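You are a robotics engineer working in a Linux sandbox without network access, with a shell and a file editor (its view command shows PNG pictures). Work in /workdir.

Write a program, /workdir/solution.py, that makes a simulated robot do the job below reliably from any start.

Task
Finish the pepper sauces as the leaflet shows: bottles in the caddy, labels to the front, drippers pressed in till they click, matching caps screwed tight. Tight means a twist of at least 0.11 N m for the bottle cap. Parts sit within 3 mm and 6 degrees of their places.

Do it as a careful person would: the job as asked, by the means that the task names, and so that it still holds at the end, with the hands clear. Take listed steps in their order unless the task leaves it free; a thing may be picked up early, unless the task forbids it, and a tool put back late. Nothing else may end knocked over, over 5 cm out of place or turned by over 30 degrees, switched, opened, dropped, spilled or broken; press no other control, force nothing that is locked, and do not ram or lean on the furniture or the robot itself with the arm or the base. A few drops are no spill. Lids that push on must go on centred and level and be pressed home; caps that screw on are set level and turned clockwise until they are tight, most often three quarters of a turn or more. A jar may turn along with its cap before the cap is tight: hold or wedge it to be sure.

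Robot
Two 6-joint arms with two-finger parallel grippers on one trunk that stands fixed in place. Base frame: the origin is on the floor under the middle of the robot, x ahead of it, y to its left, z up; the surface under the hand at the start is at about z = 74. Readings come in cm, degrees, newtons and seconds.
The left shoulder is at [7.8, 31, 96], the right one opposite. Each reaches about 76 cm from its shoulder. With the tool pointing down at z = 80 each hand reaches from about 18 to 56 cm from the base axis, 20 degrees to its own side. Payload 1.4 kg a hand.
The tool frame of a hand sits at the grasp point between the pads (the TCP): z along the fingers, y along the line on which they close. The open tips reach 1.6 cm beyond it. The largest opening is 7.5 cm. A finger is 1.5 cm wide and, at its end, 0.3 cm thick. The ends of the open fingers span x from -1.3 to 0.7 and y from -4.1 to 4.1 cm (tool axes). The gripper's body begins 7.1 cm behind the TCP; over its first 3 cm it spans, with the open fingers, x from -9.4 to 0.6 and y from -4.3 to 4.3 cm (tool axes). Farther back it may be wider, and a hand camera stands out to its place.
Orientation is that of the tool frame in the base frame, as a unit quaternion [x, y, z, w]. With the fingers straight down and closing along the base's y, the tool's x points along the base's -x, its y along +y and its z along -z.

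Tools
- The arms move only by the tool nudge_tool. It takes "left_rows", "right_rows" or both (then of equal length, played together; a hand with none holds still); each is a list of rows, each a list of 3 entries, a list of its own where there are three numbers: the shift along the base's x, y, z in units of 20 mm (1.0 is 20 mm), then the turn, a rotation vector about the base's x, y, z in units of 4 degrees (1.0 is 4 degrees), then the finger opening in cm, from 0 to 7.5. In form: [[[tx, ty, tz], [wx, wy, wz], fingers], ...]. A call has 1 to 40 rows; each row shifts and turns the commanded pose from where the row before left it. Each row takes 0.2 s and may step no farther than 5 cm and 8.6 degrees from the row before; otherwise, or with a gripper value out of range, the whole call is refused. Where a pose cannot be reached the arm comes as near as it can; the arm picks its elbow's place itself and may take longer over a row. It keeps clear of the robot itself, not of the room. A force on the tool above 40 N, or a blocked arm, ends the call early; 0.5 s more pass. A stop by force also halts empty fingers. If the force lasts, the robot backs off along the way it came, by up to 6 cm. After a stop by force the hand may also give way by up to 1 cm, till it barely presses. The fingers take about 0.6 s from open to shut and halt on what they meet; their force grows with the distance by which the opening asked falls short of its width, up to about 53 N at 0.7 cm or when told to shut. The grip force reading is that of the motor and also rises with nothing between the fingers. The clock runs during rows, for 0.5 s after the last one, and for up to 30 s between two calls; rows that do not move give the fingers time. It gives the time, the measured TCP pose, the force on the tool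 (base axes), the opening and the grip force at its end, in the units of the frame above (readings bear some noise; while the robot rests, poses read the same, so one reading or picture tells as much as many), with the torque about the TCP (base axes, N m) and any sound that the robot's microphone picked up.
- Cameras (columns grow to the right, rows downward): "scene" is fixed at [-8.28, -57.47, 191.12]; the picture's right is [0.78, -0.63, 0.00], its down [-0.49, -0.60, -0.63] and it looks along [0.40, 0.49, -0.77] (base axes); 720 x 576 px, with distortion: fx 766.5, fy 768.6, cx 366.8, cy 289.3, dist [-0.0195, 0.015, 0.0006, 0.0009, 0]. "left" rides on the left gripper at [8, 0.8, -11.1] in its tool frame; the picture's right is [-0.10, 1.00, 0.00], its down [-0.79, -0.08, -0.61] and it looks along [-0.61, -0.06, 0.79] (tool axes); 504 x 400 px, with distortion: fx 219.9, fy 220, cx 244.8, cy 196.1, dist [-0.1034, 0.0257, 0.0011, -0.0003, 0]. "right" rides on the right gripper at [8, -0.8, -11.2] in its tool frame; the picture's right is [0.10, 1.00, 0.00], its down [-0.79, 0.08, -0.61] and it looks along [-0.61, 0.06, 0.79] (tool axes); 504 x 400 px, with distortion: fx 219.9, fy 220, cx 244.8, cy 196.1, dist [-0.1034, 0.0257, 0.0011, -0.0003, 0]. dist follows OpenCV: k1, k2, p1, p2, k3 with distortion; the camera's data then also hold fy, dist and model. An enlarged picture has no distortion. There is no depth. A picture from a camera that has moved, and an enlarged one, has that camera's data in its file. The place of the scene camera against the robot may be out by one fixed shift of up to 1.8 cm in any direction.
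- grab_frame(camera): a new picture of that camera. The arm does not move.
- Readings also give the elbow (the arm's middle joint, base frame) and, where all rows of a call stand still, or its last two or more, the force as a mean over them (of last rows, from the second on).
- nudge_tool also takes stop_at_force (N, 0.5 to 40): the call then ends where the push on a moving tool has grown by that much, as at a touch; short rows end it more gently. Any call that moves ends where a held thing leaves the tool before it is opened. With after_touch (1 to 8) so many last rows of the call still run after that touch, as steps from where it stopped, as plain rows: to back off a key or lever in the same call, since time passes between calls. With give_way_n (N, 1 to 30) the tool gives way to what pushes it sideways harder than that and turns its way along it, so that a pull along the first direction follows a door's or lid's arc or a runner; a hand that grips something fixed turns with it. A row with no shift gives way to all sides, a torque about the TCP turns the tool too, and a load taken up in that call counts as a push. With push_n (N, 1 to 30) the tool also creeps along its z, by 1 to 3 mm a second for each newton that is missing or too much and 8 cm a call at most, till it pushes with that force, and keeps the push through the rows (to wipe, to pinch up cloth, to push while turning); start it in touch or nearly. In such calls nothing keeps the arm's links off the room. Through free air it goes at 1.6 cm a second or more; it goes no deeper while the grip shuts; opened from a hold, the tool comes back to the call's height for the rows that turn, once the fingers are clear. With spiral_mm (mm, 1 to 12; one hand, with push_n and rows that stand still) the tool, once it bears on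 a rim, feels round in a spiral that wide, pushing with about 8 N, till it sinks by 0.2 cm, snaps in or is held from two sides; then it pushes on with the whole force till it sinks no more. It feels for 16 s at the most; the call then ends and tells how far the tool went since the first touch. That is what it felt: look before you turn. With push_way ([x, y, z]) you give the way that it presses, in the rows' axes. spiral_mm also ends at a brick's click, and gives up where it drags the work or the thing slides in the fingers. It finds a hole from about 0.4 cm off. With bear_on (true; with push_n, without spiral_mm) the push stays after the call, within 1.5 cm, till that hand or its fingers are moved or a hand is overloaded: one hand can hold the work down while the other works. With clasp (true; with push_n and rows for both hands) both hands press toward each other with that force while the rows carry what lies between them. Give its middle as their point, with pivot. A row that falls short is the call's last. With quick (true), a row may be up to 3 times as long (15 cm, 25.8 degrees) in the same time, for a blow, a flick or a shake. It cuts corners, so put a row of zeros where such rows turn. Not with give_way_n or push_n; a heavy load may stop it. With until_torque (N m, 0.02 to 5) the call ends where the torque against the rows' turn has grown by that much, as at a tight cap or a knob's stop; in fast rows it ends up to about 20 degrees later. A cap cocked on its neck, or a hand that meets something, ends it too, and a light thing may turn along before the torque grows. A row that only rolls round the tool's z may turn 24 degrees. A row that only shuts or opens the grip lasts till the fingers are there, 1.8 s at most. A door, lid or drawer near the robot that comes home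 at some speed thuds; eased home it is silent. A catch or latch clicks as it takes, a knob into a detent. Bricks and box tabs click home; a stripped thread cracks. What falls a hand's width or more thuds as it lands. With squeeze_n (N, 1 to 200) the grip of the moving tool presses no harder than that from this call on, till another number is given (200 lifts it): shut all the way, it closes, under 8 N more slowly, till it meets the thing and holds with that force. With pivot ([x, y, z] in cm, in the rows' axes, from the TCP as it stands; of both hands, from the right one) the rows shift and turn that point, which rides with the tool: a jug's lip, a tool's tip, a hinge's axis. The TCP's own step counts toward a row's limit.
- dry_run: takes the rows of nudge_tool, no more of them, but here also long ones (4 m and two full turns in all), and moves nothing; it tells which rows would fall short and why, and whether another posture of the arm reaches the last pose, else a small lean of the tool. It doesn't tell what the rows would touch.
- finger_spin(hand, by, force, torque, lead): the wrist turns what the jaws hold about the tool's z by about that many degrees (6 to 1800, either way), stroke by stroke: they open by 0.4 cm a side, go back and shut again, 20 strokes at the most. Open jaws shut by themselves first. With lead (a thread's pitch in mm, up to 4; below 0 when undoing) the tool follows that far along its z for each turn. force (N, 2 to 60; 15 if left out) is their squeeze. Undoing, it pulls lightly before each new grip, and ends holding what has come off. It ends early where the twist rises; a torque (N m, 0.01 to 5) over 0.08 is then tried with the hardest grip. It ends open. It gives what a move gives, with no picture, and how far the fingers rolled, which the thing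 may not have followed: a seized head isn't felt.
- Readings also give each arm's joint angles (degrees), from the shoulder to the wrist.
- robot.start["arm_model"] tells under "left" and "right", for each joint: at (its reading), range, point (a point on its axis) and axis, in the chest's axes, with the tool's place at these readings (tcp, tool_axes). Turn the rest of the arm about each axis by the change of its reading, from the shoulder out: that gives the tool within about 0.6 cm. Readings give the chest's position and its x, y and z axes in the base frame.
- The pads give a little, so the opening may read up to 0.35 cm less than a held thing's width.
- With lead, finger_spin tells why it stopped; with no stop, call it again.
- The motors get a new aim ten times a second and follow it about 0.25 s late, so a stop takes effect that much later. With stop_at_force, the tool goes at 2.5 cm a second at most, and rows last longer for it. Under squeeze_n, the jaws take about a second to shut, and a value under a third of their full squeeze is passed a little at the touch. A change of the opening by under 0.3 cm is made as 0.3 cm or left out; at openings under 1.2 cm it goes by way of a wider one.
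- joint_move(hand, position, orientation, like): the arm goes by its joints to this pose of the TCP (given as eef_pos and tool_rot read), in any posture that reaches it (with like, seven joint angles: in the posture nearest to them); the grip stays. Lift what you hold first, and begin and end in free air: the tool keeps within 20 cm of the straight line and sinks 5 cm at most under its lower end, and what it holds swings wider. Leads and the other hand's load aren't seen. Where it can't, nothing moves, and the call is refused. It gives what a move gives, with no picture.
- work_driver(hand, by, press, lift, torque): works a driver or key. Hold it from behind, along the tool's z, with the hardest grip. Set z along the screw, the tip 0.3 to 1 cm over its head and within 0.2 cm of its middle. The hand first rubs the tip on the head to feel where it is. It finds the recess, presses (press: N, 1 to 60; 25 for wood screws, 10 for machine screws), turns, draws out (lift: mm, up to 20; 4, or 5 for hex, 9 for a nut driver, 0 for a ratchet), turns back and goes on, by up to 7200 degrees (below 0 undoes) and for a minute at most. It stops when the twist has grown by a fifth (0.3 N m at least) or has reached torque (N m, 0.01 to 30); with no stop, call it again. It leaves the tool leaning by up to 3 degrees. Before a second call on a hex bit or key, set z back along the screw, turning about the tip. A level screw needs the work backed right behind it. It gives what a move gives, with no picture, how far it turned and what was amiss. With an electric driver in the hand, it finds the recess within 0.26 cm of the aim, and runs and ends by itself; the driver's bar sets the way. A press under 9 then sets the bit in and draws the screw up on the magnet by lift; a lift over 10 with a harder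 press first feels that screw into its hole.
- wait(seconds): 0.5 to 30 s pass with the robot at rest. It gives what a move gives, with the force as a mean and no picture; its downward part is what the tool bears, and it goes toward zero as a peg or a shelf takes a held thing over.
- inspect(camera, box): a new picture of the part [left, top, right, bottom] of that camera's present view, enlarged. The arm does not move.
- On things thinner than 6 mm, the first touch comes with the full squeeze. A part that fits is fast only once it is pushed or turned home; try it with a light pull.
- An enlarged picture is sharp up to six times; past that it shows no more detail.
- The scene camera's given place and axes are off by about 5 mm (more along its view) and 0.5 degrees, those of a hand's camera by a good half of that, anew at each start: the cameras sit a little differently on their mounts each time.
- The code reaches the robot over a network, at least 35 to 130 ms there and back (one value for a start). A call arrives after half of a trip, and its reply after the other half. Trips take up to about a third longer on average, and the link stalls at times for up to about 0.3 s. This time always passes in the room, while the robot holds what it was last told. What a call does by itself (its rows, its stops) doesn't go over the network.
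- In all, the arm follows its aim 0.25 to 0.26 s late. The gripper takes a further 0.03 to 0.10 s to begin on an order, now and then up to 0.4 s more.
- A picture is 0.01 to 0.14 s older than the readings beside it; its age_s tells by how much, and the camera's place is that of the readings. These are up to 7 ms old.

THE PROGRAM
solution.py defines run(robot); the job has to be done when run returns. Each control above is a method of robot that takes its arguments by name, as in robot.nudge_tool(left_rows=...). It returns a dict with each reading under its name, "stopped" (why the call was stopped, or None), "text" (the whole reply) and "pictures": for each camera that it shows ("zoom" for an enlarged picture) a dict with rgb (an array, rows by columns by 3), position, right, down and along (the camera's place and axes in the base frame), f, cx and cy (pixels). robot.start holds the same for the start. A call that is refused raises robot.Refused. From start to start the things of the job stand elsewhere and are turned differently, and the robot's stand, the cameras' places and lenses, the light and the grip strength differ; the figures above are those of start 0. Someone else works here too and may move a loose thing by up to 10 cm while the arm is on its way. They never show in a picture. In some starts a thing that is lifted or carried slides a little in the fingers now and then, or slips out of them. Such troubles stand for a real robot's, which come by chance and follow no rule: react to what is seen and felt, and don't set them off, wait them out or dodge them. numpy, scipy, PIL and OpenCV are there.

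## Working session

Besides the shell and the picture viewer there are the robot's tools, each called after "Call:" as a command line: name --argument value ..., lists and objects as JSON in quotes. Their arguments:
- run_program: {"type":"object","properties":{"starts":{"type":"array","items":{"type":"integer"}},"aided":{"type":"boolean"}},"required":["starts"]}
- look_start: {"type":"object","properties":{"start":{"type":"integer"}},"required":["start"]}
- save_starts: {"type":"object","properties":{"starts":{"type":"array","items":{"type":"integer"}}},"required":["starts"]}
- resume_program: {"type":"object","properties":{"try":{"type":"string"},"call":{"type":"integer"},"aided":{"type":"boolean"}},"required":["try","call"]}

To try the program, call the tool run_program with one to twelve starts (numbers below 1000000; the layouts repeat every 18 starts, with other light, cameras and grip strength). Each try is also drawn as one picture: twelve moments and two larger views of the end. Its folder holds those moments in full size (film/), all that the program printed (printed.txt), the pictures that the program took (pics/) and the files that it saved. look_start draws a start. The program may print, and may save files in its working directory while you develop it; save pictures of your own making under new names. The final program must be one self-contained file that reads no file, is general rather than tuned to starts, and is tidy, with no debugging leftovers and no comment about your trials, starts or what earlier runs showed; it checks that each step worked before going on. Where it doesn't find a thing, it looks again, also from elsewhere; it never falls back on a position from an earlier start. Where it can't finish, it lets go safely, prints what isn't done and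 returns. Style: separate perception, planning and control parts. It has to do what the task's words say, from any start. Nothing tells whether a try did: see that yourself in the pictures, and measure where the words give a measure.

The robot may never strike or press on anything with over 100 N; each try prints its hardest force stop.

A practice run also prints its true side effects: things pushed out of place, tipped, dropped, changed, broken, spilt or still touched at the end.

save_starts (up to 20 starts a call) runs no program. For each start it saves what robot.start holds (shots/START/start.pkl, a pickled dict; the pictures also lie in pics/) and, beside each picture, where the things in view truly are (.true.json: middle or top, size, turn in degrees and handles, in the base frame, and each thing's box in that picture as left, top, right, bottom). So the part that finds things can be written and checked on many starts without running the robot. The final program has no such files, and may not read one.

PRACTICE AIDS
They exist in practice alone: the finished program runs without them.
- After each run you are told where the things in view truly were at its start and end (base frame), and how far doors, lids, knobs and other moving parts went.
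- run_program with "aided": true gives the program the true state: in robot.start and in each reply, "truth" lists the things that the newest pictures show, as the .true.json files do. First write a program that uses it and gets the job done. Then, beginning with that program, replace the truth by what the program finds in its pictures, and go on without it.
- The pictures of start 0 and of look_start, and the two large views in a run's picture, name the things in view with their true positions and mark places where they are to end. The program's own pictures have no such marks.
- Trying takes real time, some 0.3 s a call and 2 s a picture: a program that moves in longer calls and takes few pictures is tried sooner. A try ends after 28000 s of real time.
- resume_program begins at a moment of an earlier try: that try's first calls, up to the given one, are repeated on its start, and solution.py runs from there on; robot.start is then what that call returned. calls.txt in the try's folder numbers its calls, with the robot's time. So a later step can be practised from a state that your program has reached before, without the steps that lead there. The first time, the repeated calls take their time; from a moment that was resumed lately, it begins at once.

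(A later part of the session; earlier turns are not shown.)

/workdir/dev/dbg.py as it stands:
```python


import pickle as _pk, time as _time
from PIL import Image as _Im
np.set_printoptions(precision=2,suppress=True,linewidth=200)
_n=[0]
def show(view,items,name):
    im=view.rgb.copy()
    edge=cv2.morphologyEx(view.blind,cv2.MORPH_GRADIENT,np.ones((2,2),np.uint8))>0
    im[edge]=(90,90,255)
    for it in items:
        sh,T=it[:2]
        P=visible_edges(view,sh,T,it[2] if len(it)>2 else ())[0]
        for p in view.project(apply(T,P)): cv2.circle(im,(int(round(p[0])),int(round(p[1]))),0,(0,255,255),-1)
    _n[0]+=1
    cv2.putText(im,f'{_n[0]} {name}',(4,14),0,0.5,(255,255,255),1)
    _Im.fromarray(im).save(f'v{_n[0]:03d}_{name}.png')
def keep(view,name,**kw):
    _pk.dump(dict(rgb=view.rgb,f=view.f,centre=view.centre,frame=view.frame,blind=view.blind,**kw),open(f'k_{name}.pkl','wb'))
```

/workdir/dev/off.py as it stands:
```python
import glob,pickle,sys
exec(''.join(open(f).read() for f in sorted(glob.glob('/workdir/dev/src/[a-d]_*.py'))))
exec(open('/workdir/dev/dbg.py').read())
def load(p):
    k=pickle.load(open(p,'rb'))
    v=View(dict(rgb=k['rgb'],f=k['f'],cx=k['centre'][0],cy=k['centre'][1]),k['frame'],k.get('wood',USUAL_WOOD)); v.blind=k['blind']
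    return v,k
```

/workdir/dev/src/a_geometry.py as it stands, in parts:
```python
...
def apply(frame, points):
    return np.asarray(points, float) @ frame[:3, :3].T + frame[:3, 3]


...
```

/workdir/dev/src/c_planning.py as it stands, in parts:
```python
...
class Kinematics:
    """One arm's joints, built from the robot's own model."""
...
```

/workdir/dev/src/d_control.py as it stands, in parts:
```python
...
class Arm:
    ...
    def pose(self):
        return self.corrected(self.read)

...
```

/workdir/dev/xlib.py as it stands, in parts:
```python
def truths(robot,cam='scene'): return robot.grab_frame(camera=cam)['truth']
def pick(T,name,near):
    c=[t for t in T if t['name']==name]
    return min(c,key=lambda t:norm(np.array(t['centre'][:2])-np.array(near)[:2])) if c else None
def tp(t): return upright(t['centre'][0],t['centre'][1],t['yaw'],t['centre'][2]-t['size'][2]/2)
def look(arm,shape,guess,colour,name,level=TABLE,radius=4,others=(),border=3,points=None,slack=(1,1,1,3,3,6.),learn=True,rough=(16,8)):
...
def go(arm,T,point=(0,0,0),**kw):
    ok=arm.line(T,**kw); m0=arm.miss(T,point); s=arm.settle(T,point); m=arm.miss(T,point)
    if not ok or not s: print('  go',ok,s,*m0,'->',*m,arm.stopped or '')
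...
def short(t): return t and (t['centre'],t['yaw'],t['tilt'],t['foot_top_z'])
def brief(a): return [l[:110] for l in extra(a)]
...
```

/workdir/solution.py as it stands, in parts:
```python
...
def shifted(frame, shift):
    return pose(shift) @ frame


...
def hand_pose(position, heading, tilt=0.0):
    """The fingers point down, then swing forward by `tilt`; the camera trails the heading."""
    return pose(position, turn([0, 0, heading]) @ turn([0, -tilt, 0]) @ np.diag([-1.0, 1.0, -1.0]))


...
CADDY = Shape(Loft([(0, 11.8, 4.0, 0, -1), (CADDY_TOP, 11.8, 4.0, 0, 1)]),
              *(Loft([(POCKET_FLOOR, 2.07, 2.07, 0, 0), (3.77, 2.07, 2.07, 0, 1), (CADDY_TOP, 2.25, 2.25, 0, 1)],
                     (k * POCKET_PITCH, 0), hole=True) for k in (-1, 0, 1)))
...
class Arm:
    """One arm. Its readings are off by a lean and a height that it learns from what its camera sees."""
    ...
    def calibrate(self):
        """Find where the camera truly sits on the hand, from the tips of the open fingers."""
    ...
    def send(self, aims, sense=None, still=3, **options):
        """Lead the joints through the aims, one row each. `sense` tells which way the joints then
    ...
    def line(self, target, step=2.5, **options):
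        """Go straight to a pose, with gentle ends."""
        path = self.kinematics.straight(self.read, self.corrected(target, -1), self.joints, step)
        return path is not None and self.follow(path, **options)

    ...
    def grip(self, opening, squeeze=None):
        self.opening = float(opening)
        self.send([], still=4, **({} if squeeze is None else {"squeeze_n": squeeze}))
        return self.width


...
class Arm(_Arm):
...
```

View /tmp/lay0.png

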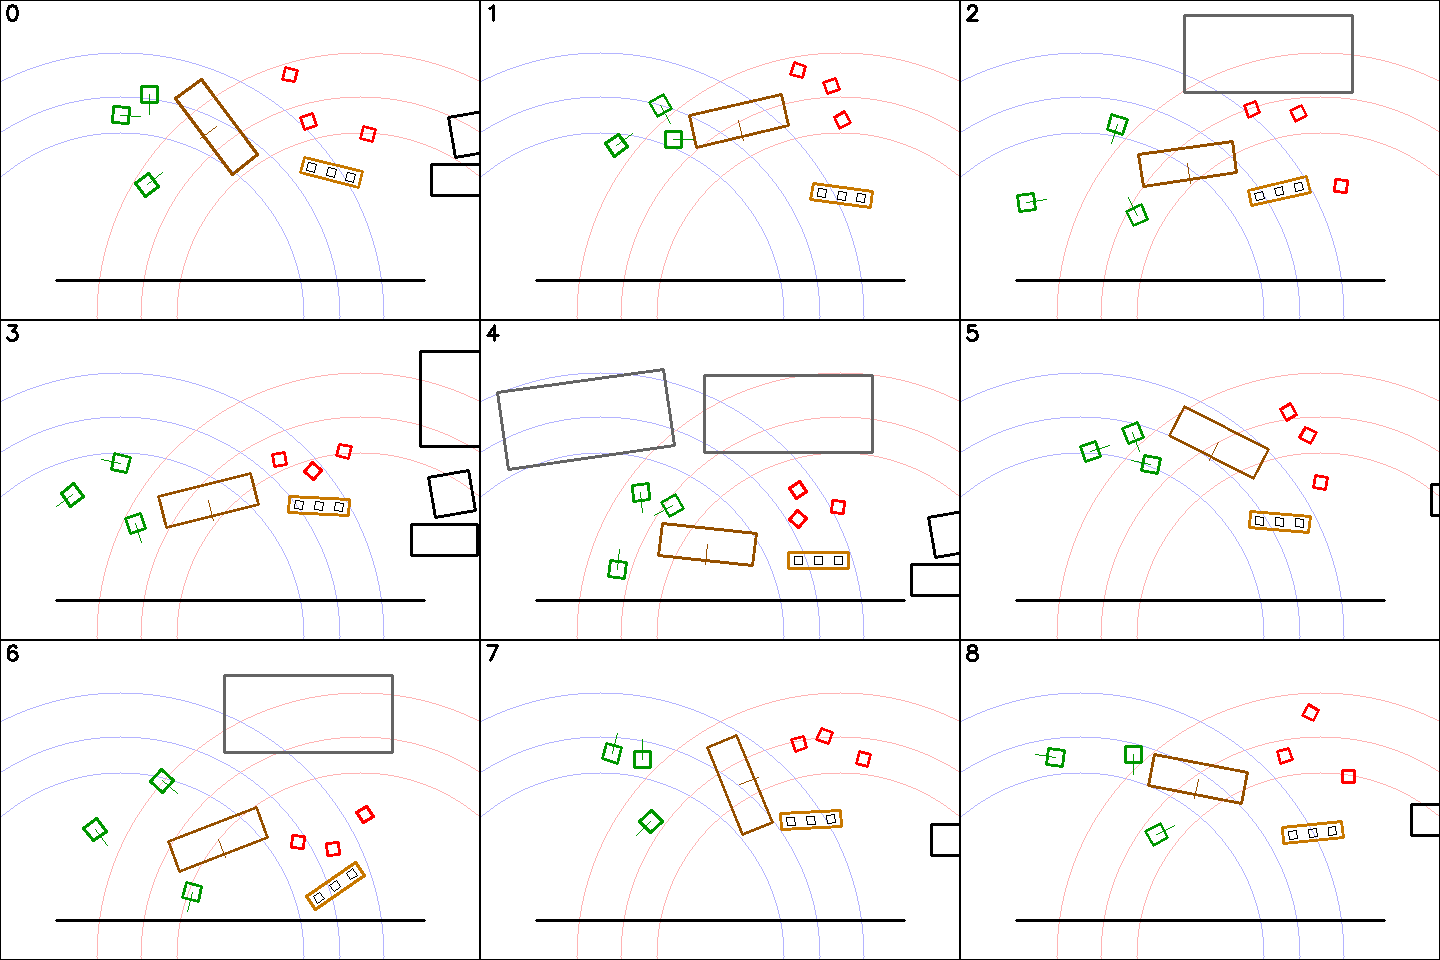

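View /tmp/lay1.png

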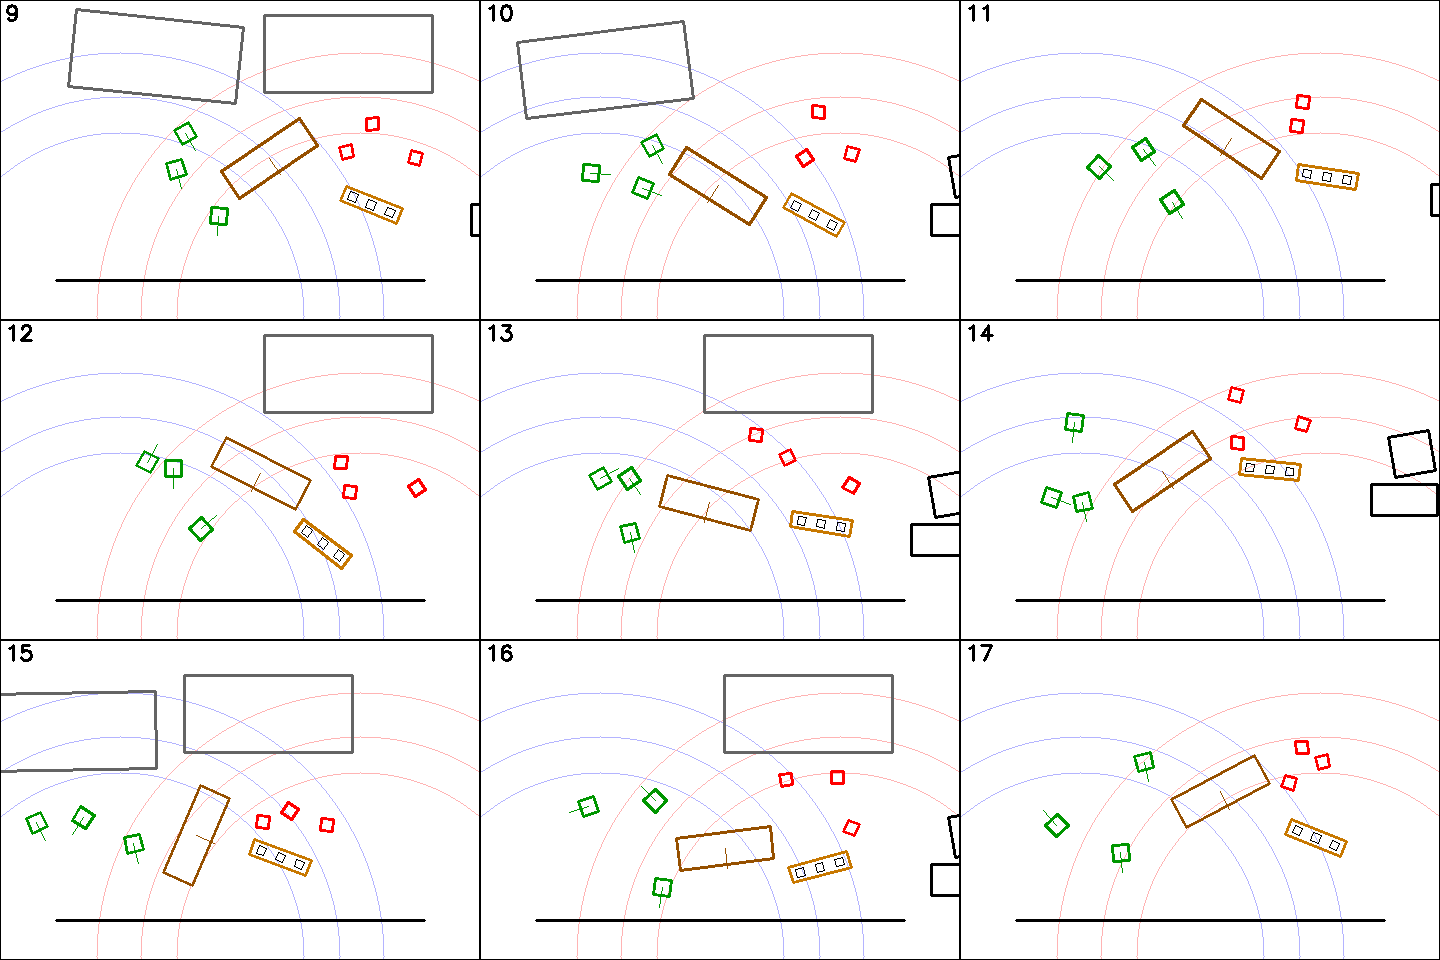

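```bash
cd /workdir/dev; cat > e16.py <<'E'
def run(robot):
    L=Arm(robot,'left');R=Arm(robot,'right')
    T=truths(robot); cad=tp(pick(T,'sauce caddy',(0,0)))
    def rep(tag=''):
        tc=pick(truths(robot,'right'),'sauce caddy',(0,0)); print(tag,short(tc),R.force,R.torque,R.width,brief(R))
    g=hand_pose([3.75,-.3,3.7],90,28)
    go(R,shifted(cad@g,[-8,0,16])); print(R.calibrate())
    cad=look(R,CADDY,cad,'brown','cad')
    R.opening=5.5
    go(R,shifted(cad@g,[-2,0,6])); cad=look(R,CADDY,cad,'brown','cad',radius=1.5)
    go(R,shifted(cad@g,[0,0,2.5])); cad=look(R,CADDY,cad,'brown','cad',radius=0)
    go(R,cad@g,stop_at_force=8); rep('in')
    R.grip(0,25); rep('shut')
    look(R,CADDY,cad,'brown','cad',radius=0)
    p=R.pose
    for d in (4,8,12,16):
        R.line(shifted(p,[-d,0,0]),step=1,free=False); rep(d)
    R.send([R.joints]); R.grip(5.5); rep('open')
    go(R,shifted(R.pose,[0,0,8])); rep()
    robot.wait(seconds=1)
E
cat src/[a-d]_*.py dbg.py xlib.py e16.py > ../solution.py
```

```text
(no output)
```

Call:
run_program --starts '[1]' --aided true

```text
start 1: the program ran to its end; ended at 48 s after 37 calls; force stops 0; side effects: none; picture: runs/020_start1/film.png
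truly, at the start (base frame, cm): sauce caddy middle [54.8, -4.7, 76.0], turned -77.0 degrees; pepper sauce bottle middle [58.6, 14.8, 79.9], turned -61.0 degrees; pepper sauce bottle middle [48.7, 25.9, 79.9], turned 36.0 degrees; pepper sauce bottle middle [50.2, 11.6, 79.9], turned 0.0 degrees; dripper middle [36.8, -25.4, 76.0], turned -98.0 degrees; bottle cap middle [63.5, -27.9, 75.7], turned -71.0 degrees; dripper middle [36.1, -30.4, 76.0], turned -98.0 degrees; bottle cap middle [67.4, -19.6, 75.7], turned -108.0 degrees; dripper middle [35.4, -35.3, 76.0], turned -98.0 degrees; bottle cap middle [55.0, -30.6, 75.7], turned 28.0 degrees; dripper rest middle [36.1, -30.4, 74.8], turned -98.0 degrees; rice jar middle [51.5, -68.0, 99.2], turned -80.0 degrees; lid middle [51.5, -68.0, 107.7], turned -80.0 degrees
truly, at the end (base frame, cm): sauce caddy middle [40.3, -4.9, 76.0], turned -79.0 degrees; pepper sauce bottle middle [58.6, 14.8, 79.9], turned -61.0 degrees; pepper sauce bottle middle [48.7, 25.9, 79.9], turned 36.0 degrees; pepper sauce bottle middle [50.2, 11.6, 79.9], turned 0.0 degrees; dripper middle [36.8, -25.4, 76.0], turned -98.0 degrees; bottle cap middle [63.5, -27.9, 75.7], turned -71.0 degrees; dripper middle [36.1, -30.4, 76.0], turned -98.0 degrees; bottle cap middle [67.4, -19.6, 75.7], turned -108.0 degrees; dripper middle [35.4, -35.3, 76.0], turned -98.0 degrees; bottle cap middle [55.0, -30.6, 75.7], turned 28.0 degrees; dripper rest middle [36.1, -30.4, 74.8], turned -98.0 degrees
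False
1 cad score 0.72 share 0.95 514 at [55.11 -4.62 74.03] yaw -78.4 tilt 0.1 err [ 1.35  0.22  0.82 -0.32]
2 cad score 0.67 share 0.93 414 at [55.03 -4.36 74.01] yaw -78.5 tilt 0.1 err [ 1.43  0.28  0.86 -0.32]
3 cad score 0.00 share 0.93 393 at [54.98 -4.22 74.  ] yaw -78.4 tilt 0.1 err [ 1.44  0.34  0.86 -0.32]
in ([54.8, -4.7, 76.0], -77.0, 0, [74.0, 78.0]) [-0.72 -0.42  0.63] [0.04 0.01 0.  ] 5.52 []
shut ([54.8, -4.8, 76.0], -77.0, 0, [74.0, 78.0]) [ 0.38 -0.21  0.9 ] [ 0.07  0.14 -0.09] 3.36 []
4 cad score 0.00 share 0.96 361 at [54.88 -4.04 74.02] yaw -78.2 tilt 0.1 err [ 1.46  0.4   0.88 -0.34]
4 ([52.2, -4.7, 76.0], -77.0, 1, [74.0, 78.1]) [ 5.46  1.06 -0.68] [ 0.14  0.17 -0.04] 3.32 []
8 ([48.2, -4.7, 76.0], -78.0, 0, [74.0, 78.0]) [ 5.31  0.63 -0.89] [ 0.12  0.14 -0.08] 3.32 []
12 ([44.3, -4.7, 76.0], -78.0, 0, [74.0, 78.0]) [ 4.35  0.64 -2.16] [ 0.16 -0.1  -0.2 ] 3.32 []
16 ([40.3, -4.9, 76.0], -79.0, 0, [74.0, 78.0]) [ 3.78 -0.27 -2.67] [ 0.18 -0.09 -0.16] 3.32 []
open ([40.3, -4.9, 76.0], -79.0, 0, [74.0, 78.0]) [-0.77 -0.37  0.13] [ 0.01 -0.01 -0.02] 5.52 []
 ([40.3, -4.9, 76.0], -79.0, 0, [74.0, 78.0]) [ 0.99  0.56 -0.98] [-0.06  0.01  0.04] 5.52 []
```

```bash
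cd /workdir/dev; cat > g1.py <<'E'
exec(open('off.py').read())
for s in (0,5,16):
    st=pickle.load(open(f'/workdir/shots/{s}/start.pkl','rb'))
    if s==0: print(list(st.keys()))
    chest=pose(st["chest position"], np.array(st["chest axes"]).T)
    for side in ('left','right'):
        K=Kinematics(st['arm_model'][side],chest)
        if s==0:
            print(side,K.rest,K.low,K.high); print(np.c_[K.points,K.axes,apply(inv(K.tool),K.points)]); print(K.tool, st[side+'_elbow'])
for s in range(18):
    st=pickle.load(open(f'/workdir/shots/{s}/start.pkl','rb')); print(s,st['left_eef_pos'],st['right_eef_pos'],st['chest position'],np.array(st['pictures']['scene']['position']),st['pictures']['scene']['f'])
E
python3 g1.py
```

```text
['stopped', 'text', 'clock', 'left_eef_pos', 'left_tool_rot', 'left_force', 'left_torque', 'left_grip_width', 'left_gripper_force', 'left_joint angles', 'left_elbow', 'right_eef_pos', 'right_tool_rot', 'right_force', 'right_torque', 'right_grip_width', 'right_gripper_force', 'right_joint angles', 'right_elbow', 'chest position', 'chest axes', 'pictures', 'arm_model']
left [-28.84   6.52 100.79  73.02  90.43 -28.35] [-148.  -88.    2.  -88.    2. -118.] [173. 118. 175.  88. 178. 118.]
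[[  6.02  30.01  91.91   0.     0.    -1.    21.93 -14.4    4.9 ]
 [  7.77  30.97  96.    -0.48   0.88   0.    20.21 -13.43   0.8 ]
 [ 10.4   32.42 122.23  -0.48   0.88   0.    17.79 -11.9  -25.44]
 [ 32.45  44.55 120.67  -0.48   0.88   0.    -4.37   0.05 -24.03]
 [ 35.87  46.44 113.25   0.88   0.48  -0.01  -7.87   1.88 -16.63]
 [ 32.38  44.55 109.74   0.01  -0.     1.    -4.4    0.   -13.1 ]]
[[-1.   -0.01 -0.01 27.87]
 [-0.01  1.    0.   44.56]
 [ 0.01  0.   -1.   96.68]
 [ 0.    0.    0.    1.  ]] [10.4, 32.39, 122.21]
right [17.27 15.08 89.98 74.97 89.47 16.89] [-148.  -88.    2.  -88.    2. -118.] [173. 118. 175.  88. 178. 118.]
[[  6.   -29.99  91.91   0.     0.     1.    28.14 -10.09   4.99]
 [  7.91 -29.39  96.    -0.3    0.95   0.    26.24  -9.46   0.9 ]
 [ 14.47 -27.35 121.49  -0.3    0.95   0.    19.75  -7.25 -24.59]
 [ 38.56 -19.88 120.92  -0.3    0.95   0.    -4.38   0.07 -24.03]
 [ 42.33 -18.71 113.52  -0.95  -0.3    0.    -8.18   1.15 -16.64]
 [ 38.54 -19.85 109.99  -0.     0.01  -1.    -4.4    0.   -13.1 ]]
[[ -1.    -0.01  -0.    34.1 ]
 [ -0.01   1.     0.01 -19.77]
 [  0.     0.01  -1.    96.9 ]
 [  0.     0.     0.     1.  ]] [14.51, -27.4, 121.5]
0 [27.86, 44.57, 96.69] [34.1, -19.78, 96.88] [0.01, 0.01, 96.0] [ -8.28 -57.47 191.12] 766.5
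1 [29.85, 40.34, 100.01] [35.67, -30.04, 96.77] [-0.0, -0.0, 96.02] [ 18.26 -51.19 163.63] 532.3
2 [30.76, 12.35, 97.0] [30.4, -13.39, 96.77] [0.0, 0.01, 95.98] [ 10.23 -22.69 179.47] 567.8
3 [31.75, 9.6, 96.92] [26.02, -46.34, 99.65] [0.01, -0.01, 96.0] [-47.51 -67.54 172.28] 766.5
4 [29.54, 40.33, 96.59] [35.39, -30.05, 96.76] [0.01, -0.0, 96.01] [-28.37 -65.25 180.63] 766.5
5 [28.17, 42.73, 96.51] [23.35, -49.21, 96.65] [-0.01, 0.01, 96.0] [ 22.93 -20.18 181.46] 546.7
6 [26.42, 5.97, 97.01] [36.18, -23.78, 96.83] [0.0, -0.01, 96.01] [  0.61  20.22 182.65] 668.2
7 [27.07, 3.7, 97.04] [27.65, -18.78, 102.63] [0.02, 0.01, 95.99] [ 32.07 -76.76 137.63] 637.7
8 [28.49, 42.35, 99.03] [34.13, -19.52, 96.8] [0.02, -0.02, 95.99] [-36.53 -60.84 176.68] 766.5
9 [30.81, 37.34, 96.6] [32.91, -31.96, 96.8] [-0.0, 0.02, 96.0] [-15.24 -64.56 195.32] 766.5
10 [28.67, 42.34, 96.81] [23.22, -49.56, 98.82] [-0.01, -0.01, 95.99] [  4.73 -20.04 183.49] 567.8
11 [30.23, 39.37, 96.52] [31.66, -23.51, 102.83] [0.01, 0.0, 96.02] [ -7.53   5.46 210.38] 766.5
12 [26.93, 4.61, 96.97] [32.28, -22.66, 96.83] [0.0, -0.03, 96.01] [  5.01  11.82 180.92] 680.1
13 [26.68, 5.27, 97.27] [32.66, -22.08, 96.89] [-0.0, 0.01, 95.99] [  2.88  -0.33 146.86] 298.9
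14 [31.02, 11.91, 96.92] [30.42, -13.17, 101.17] [0.0, -0.01, 96.02] [ 26.35  38.09 180.7 ] 586.2
15 [32.13, 23.26, 96.89] [26.51, -5.42, 96.99] [0.0, 0.01, 96.0] [-26.64 -40.98 137.57] 716.3
16 [27.07, 3.47, 96.98] [31.71, -23.42, 96.82] [-0.01, 0.01, 95.99] [-13.49  11.   212.81] 766.5
17 [29.39, 40.61, 96.84] [32.64, -22.04, 96.94] [0.01, -0.0, 95.99] [ 13.49 -44.81 164.04] 564.9
```

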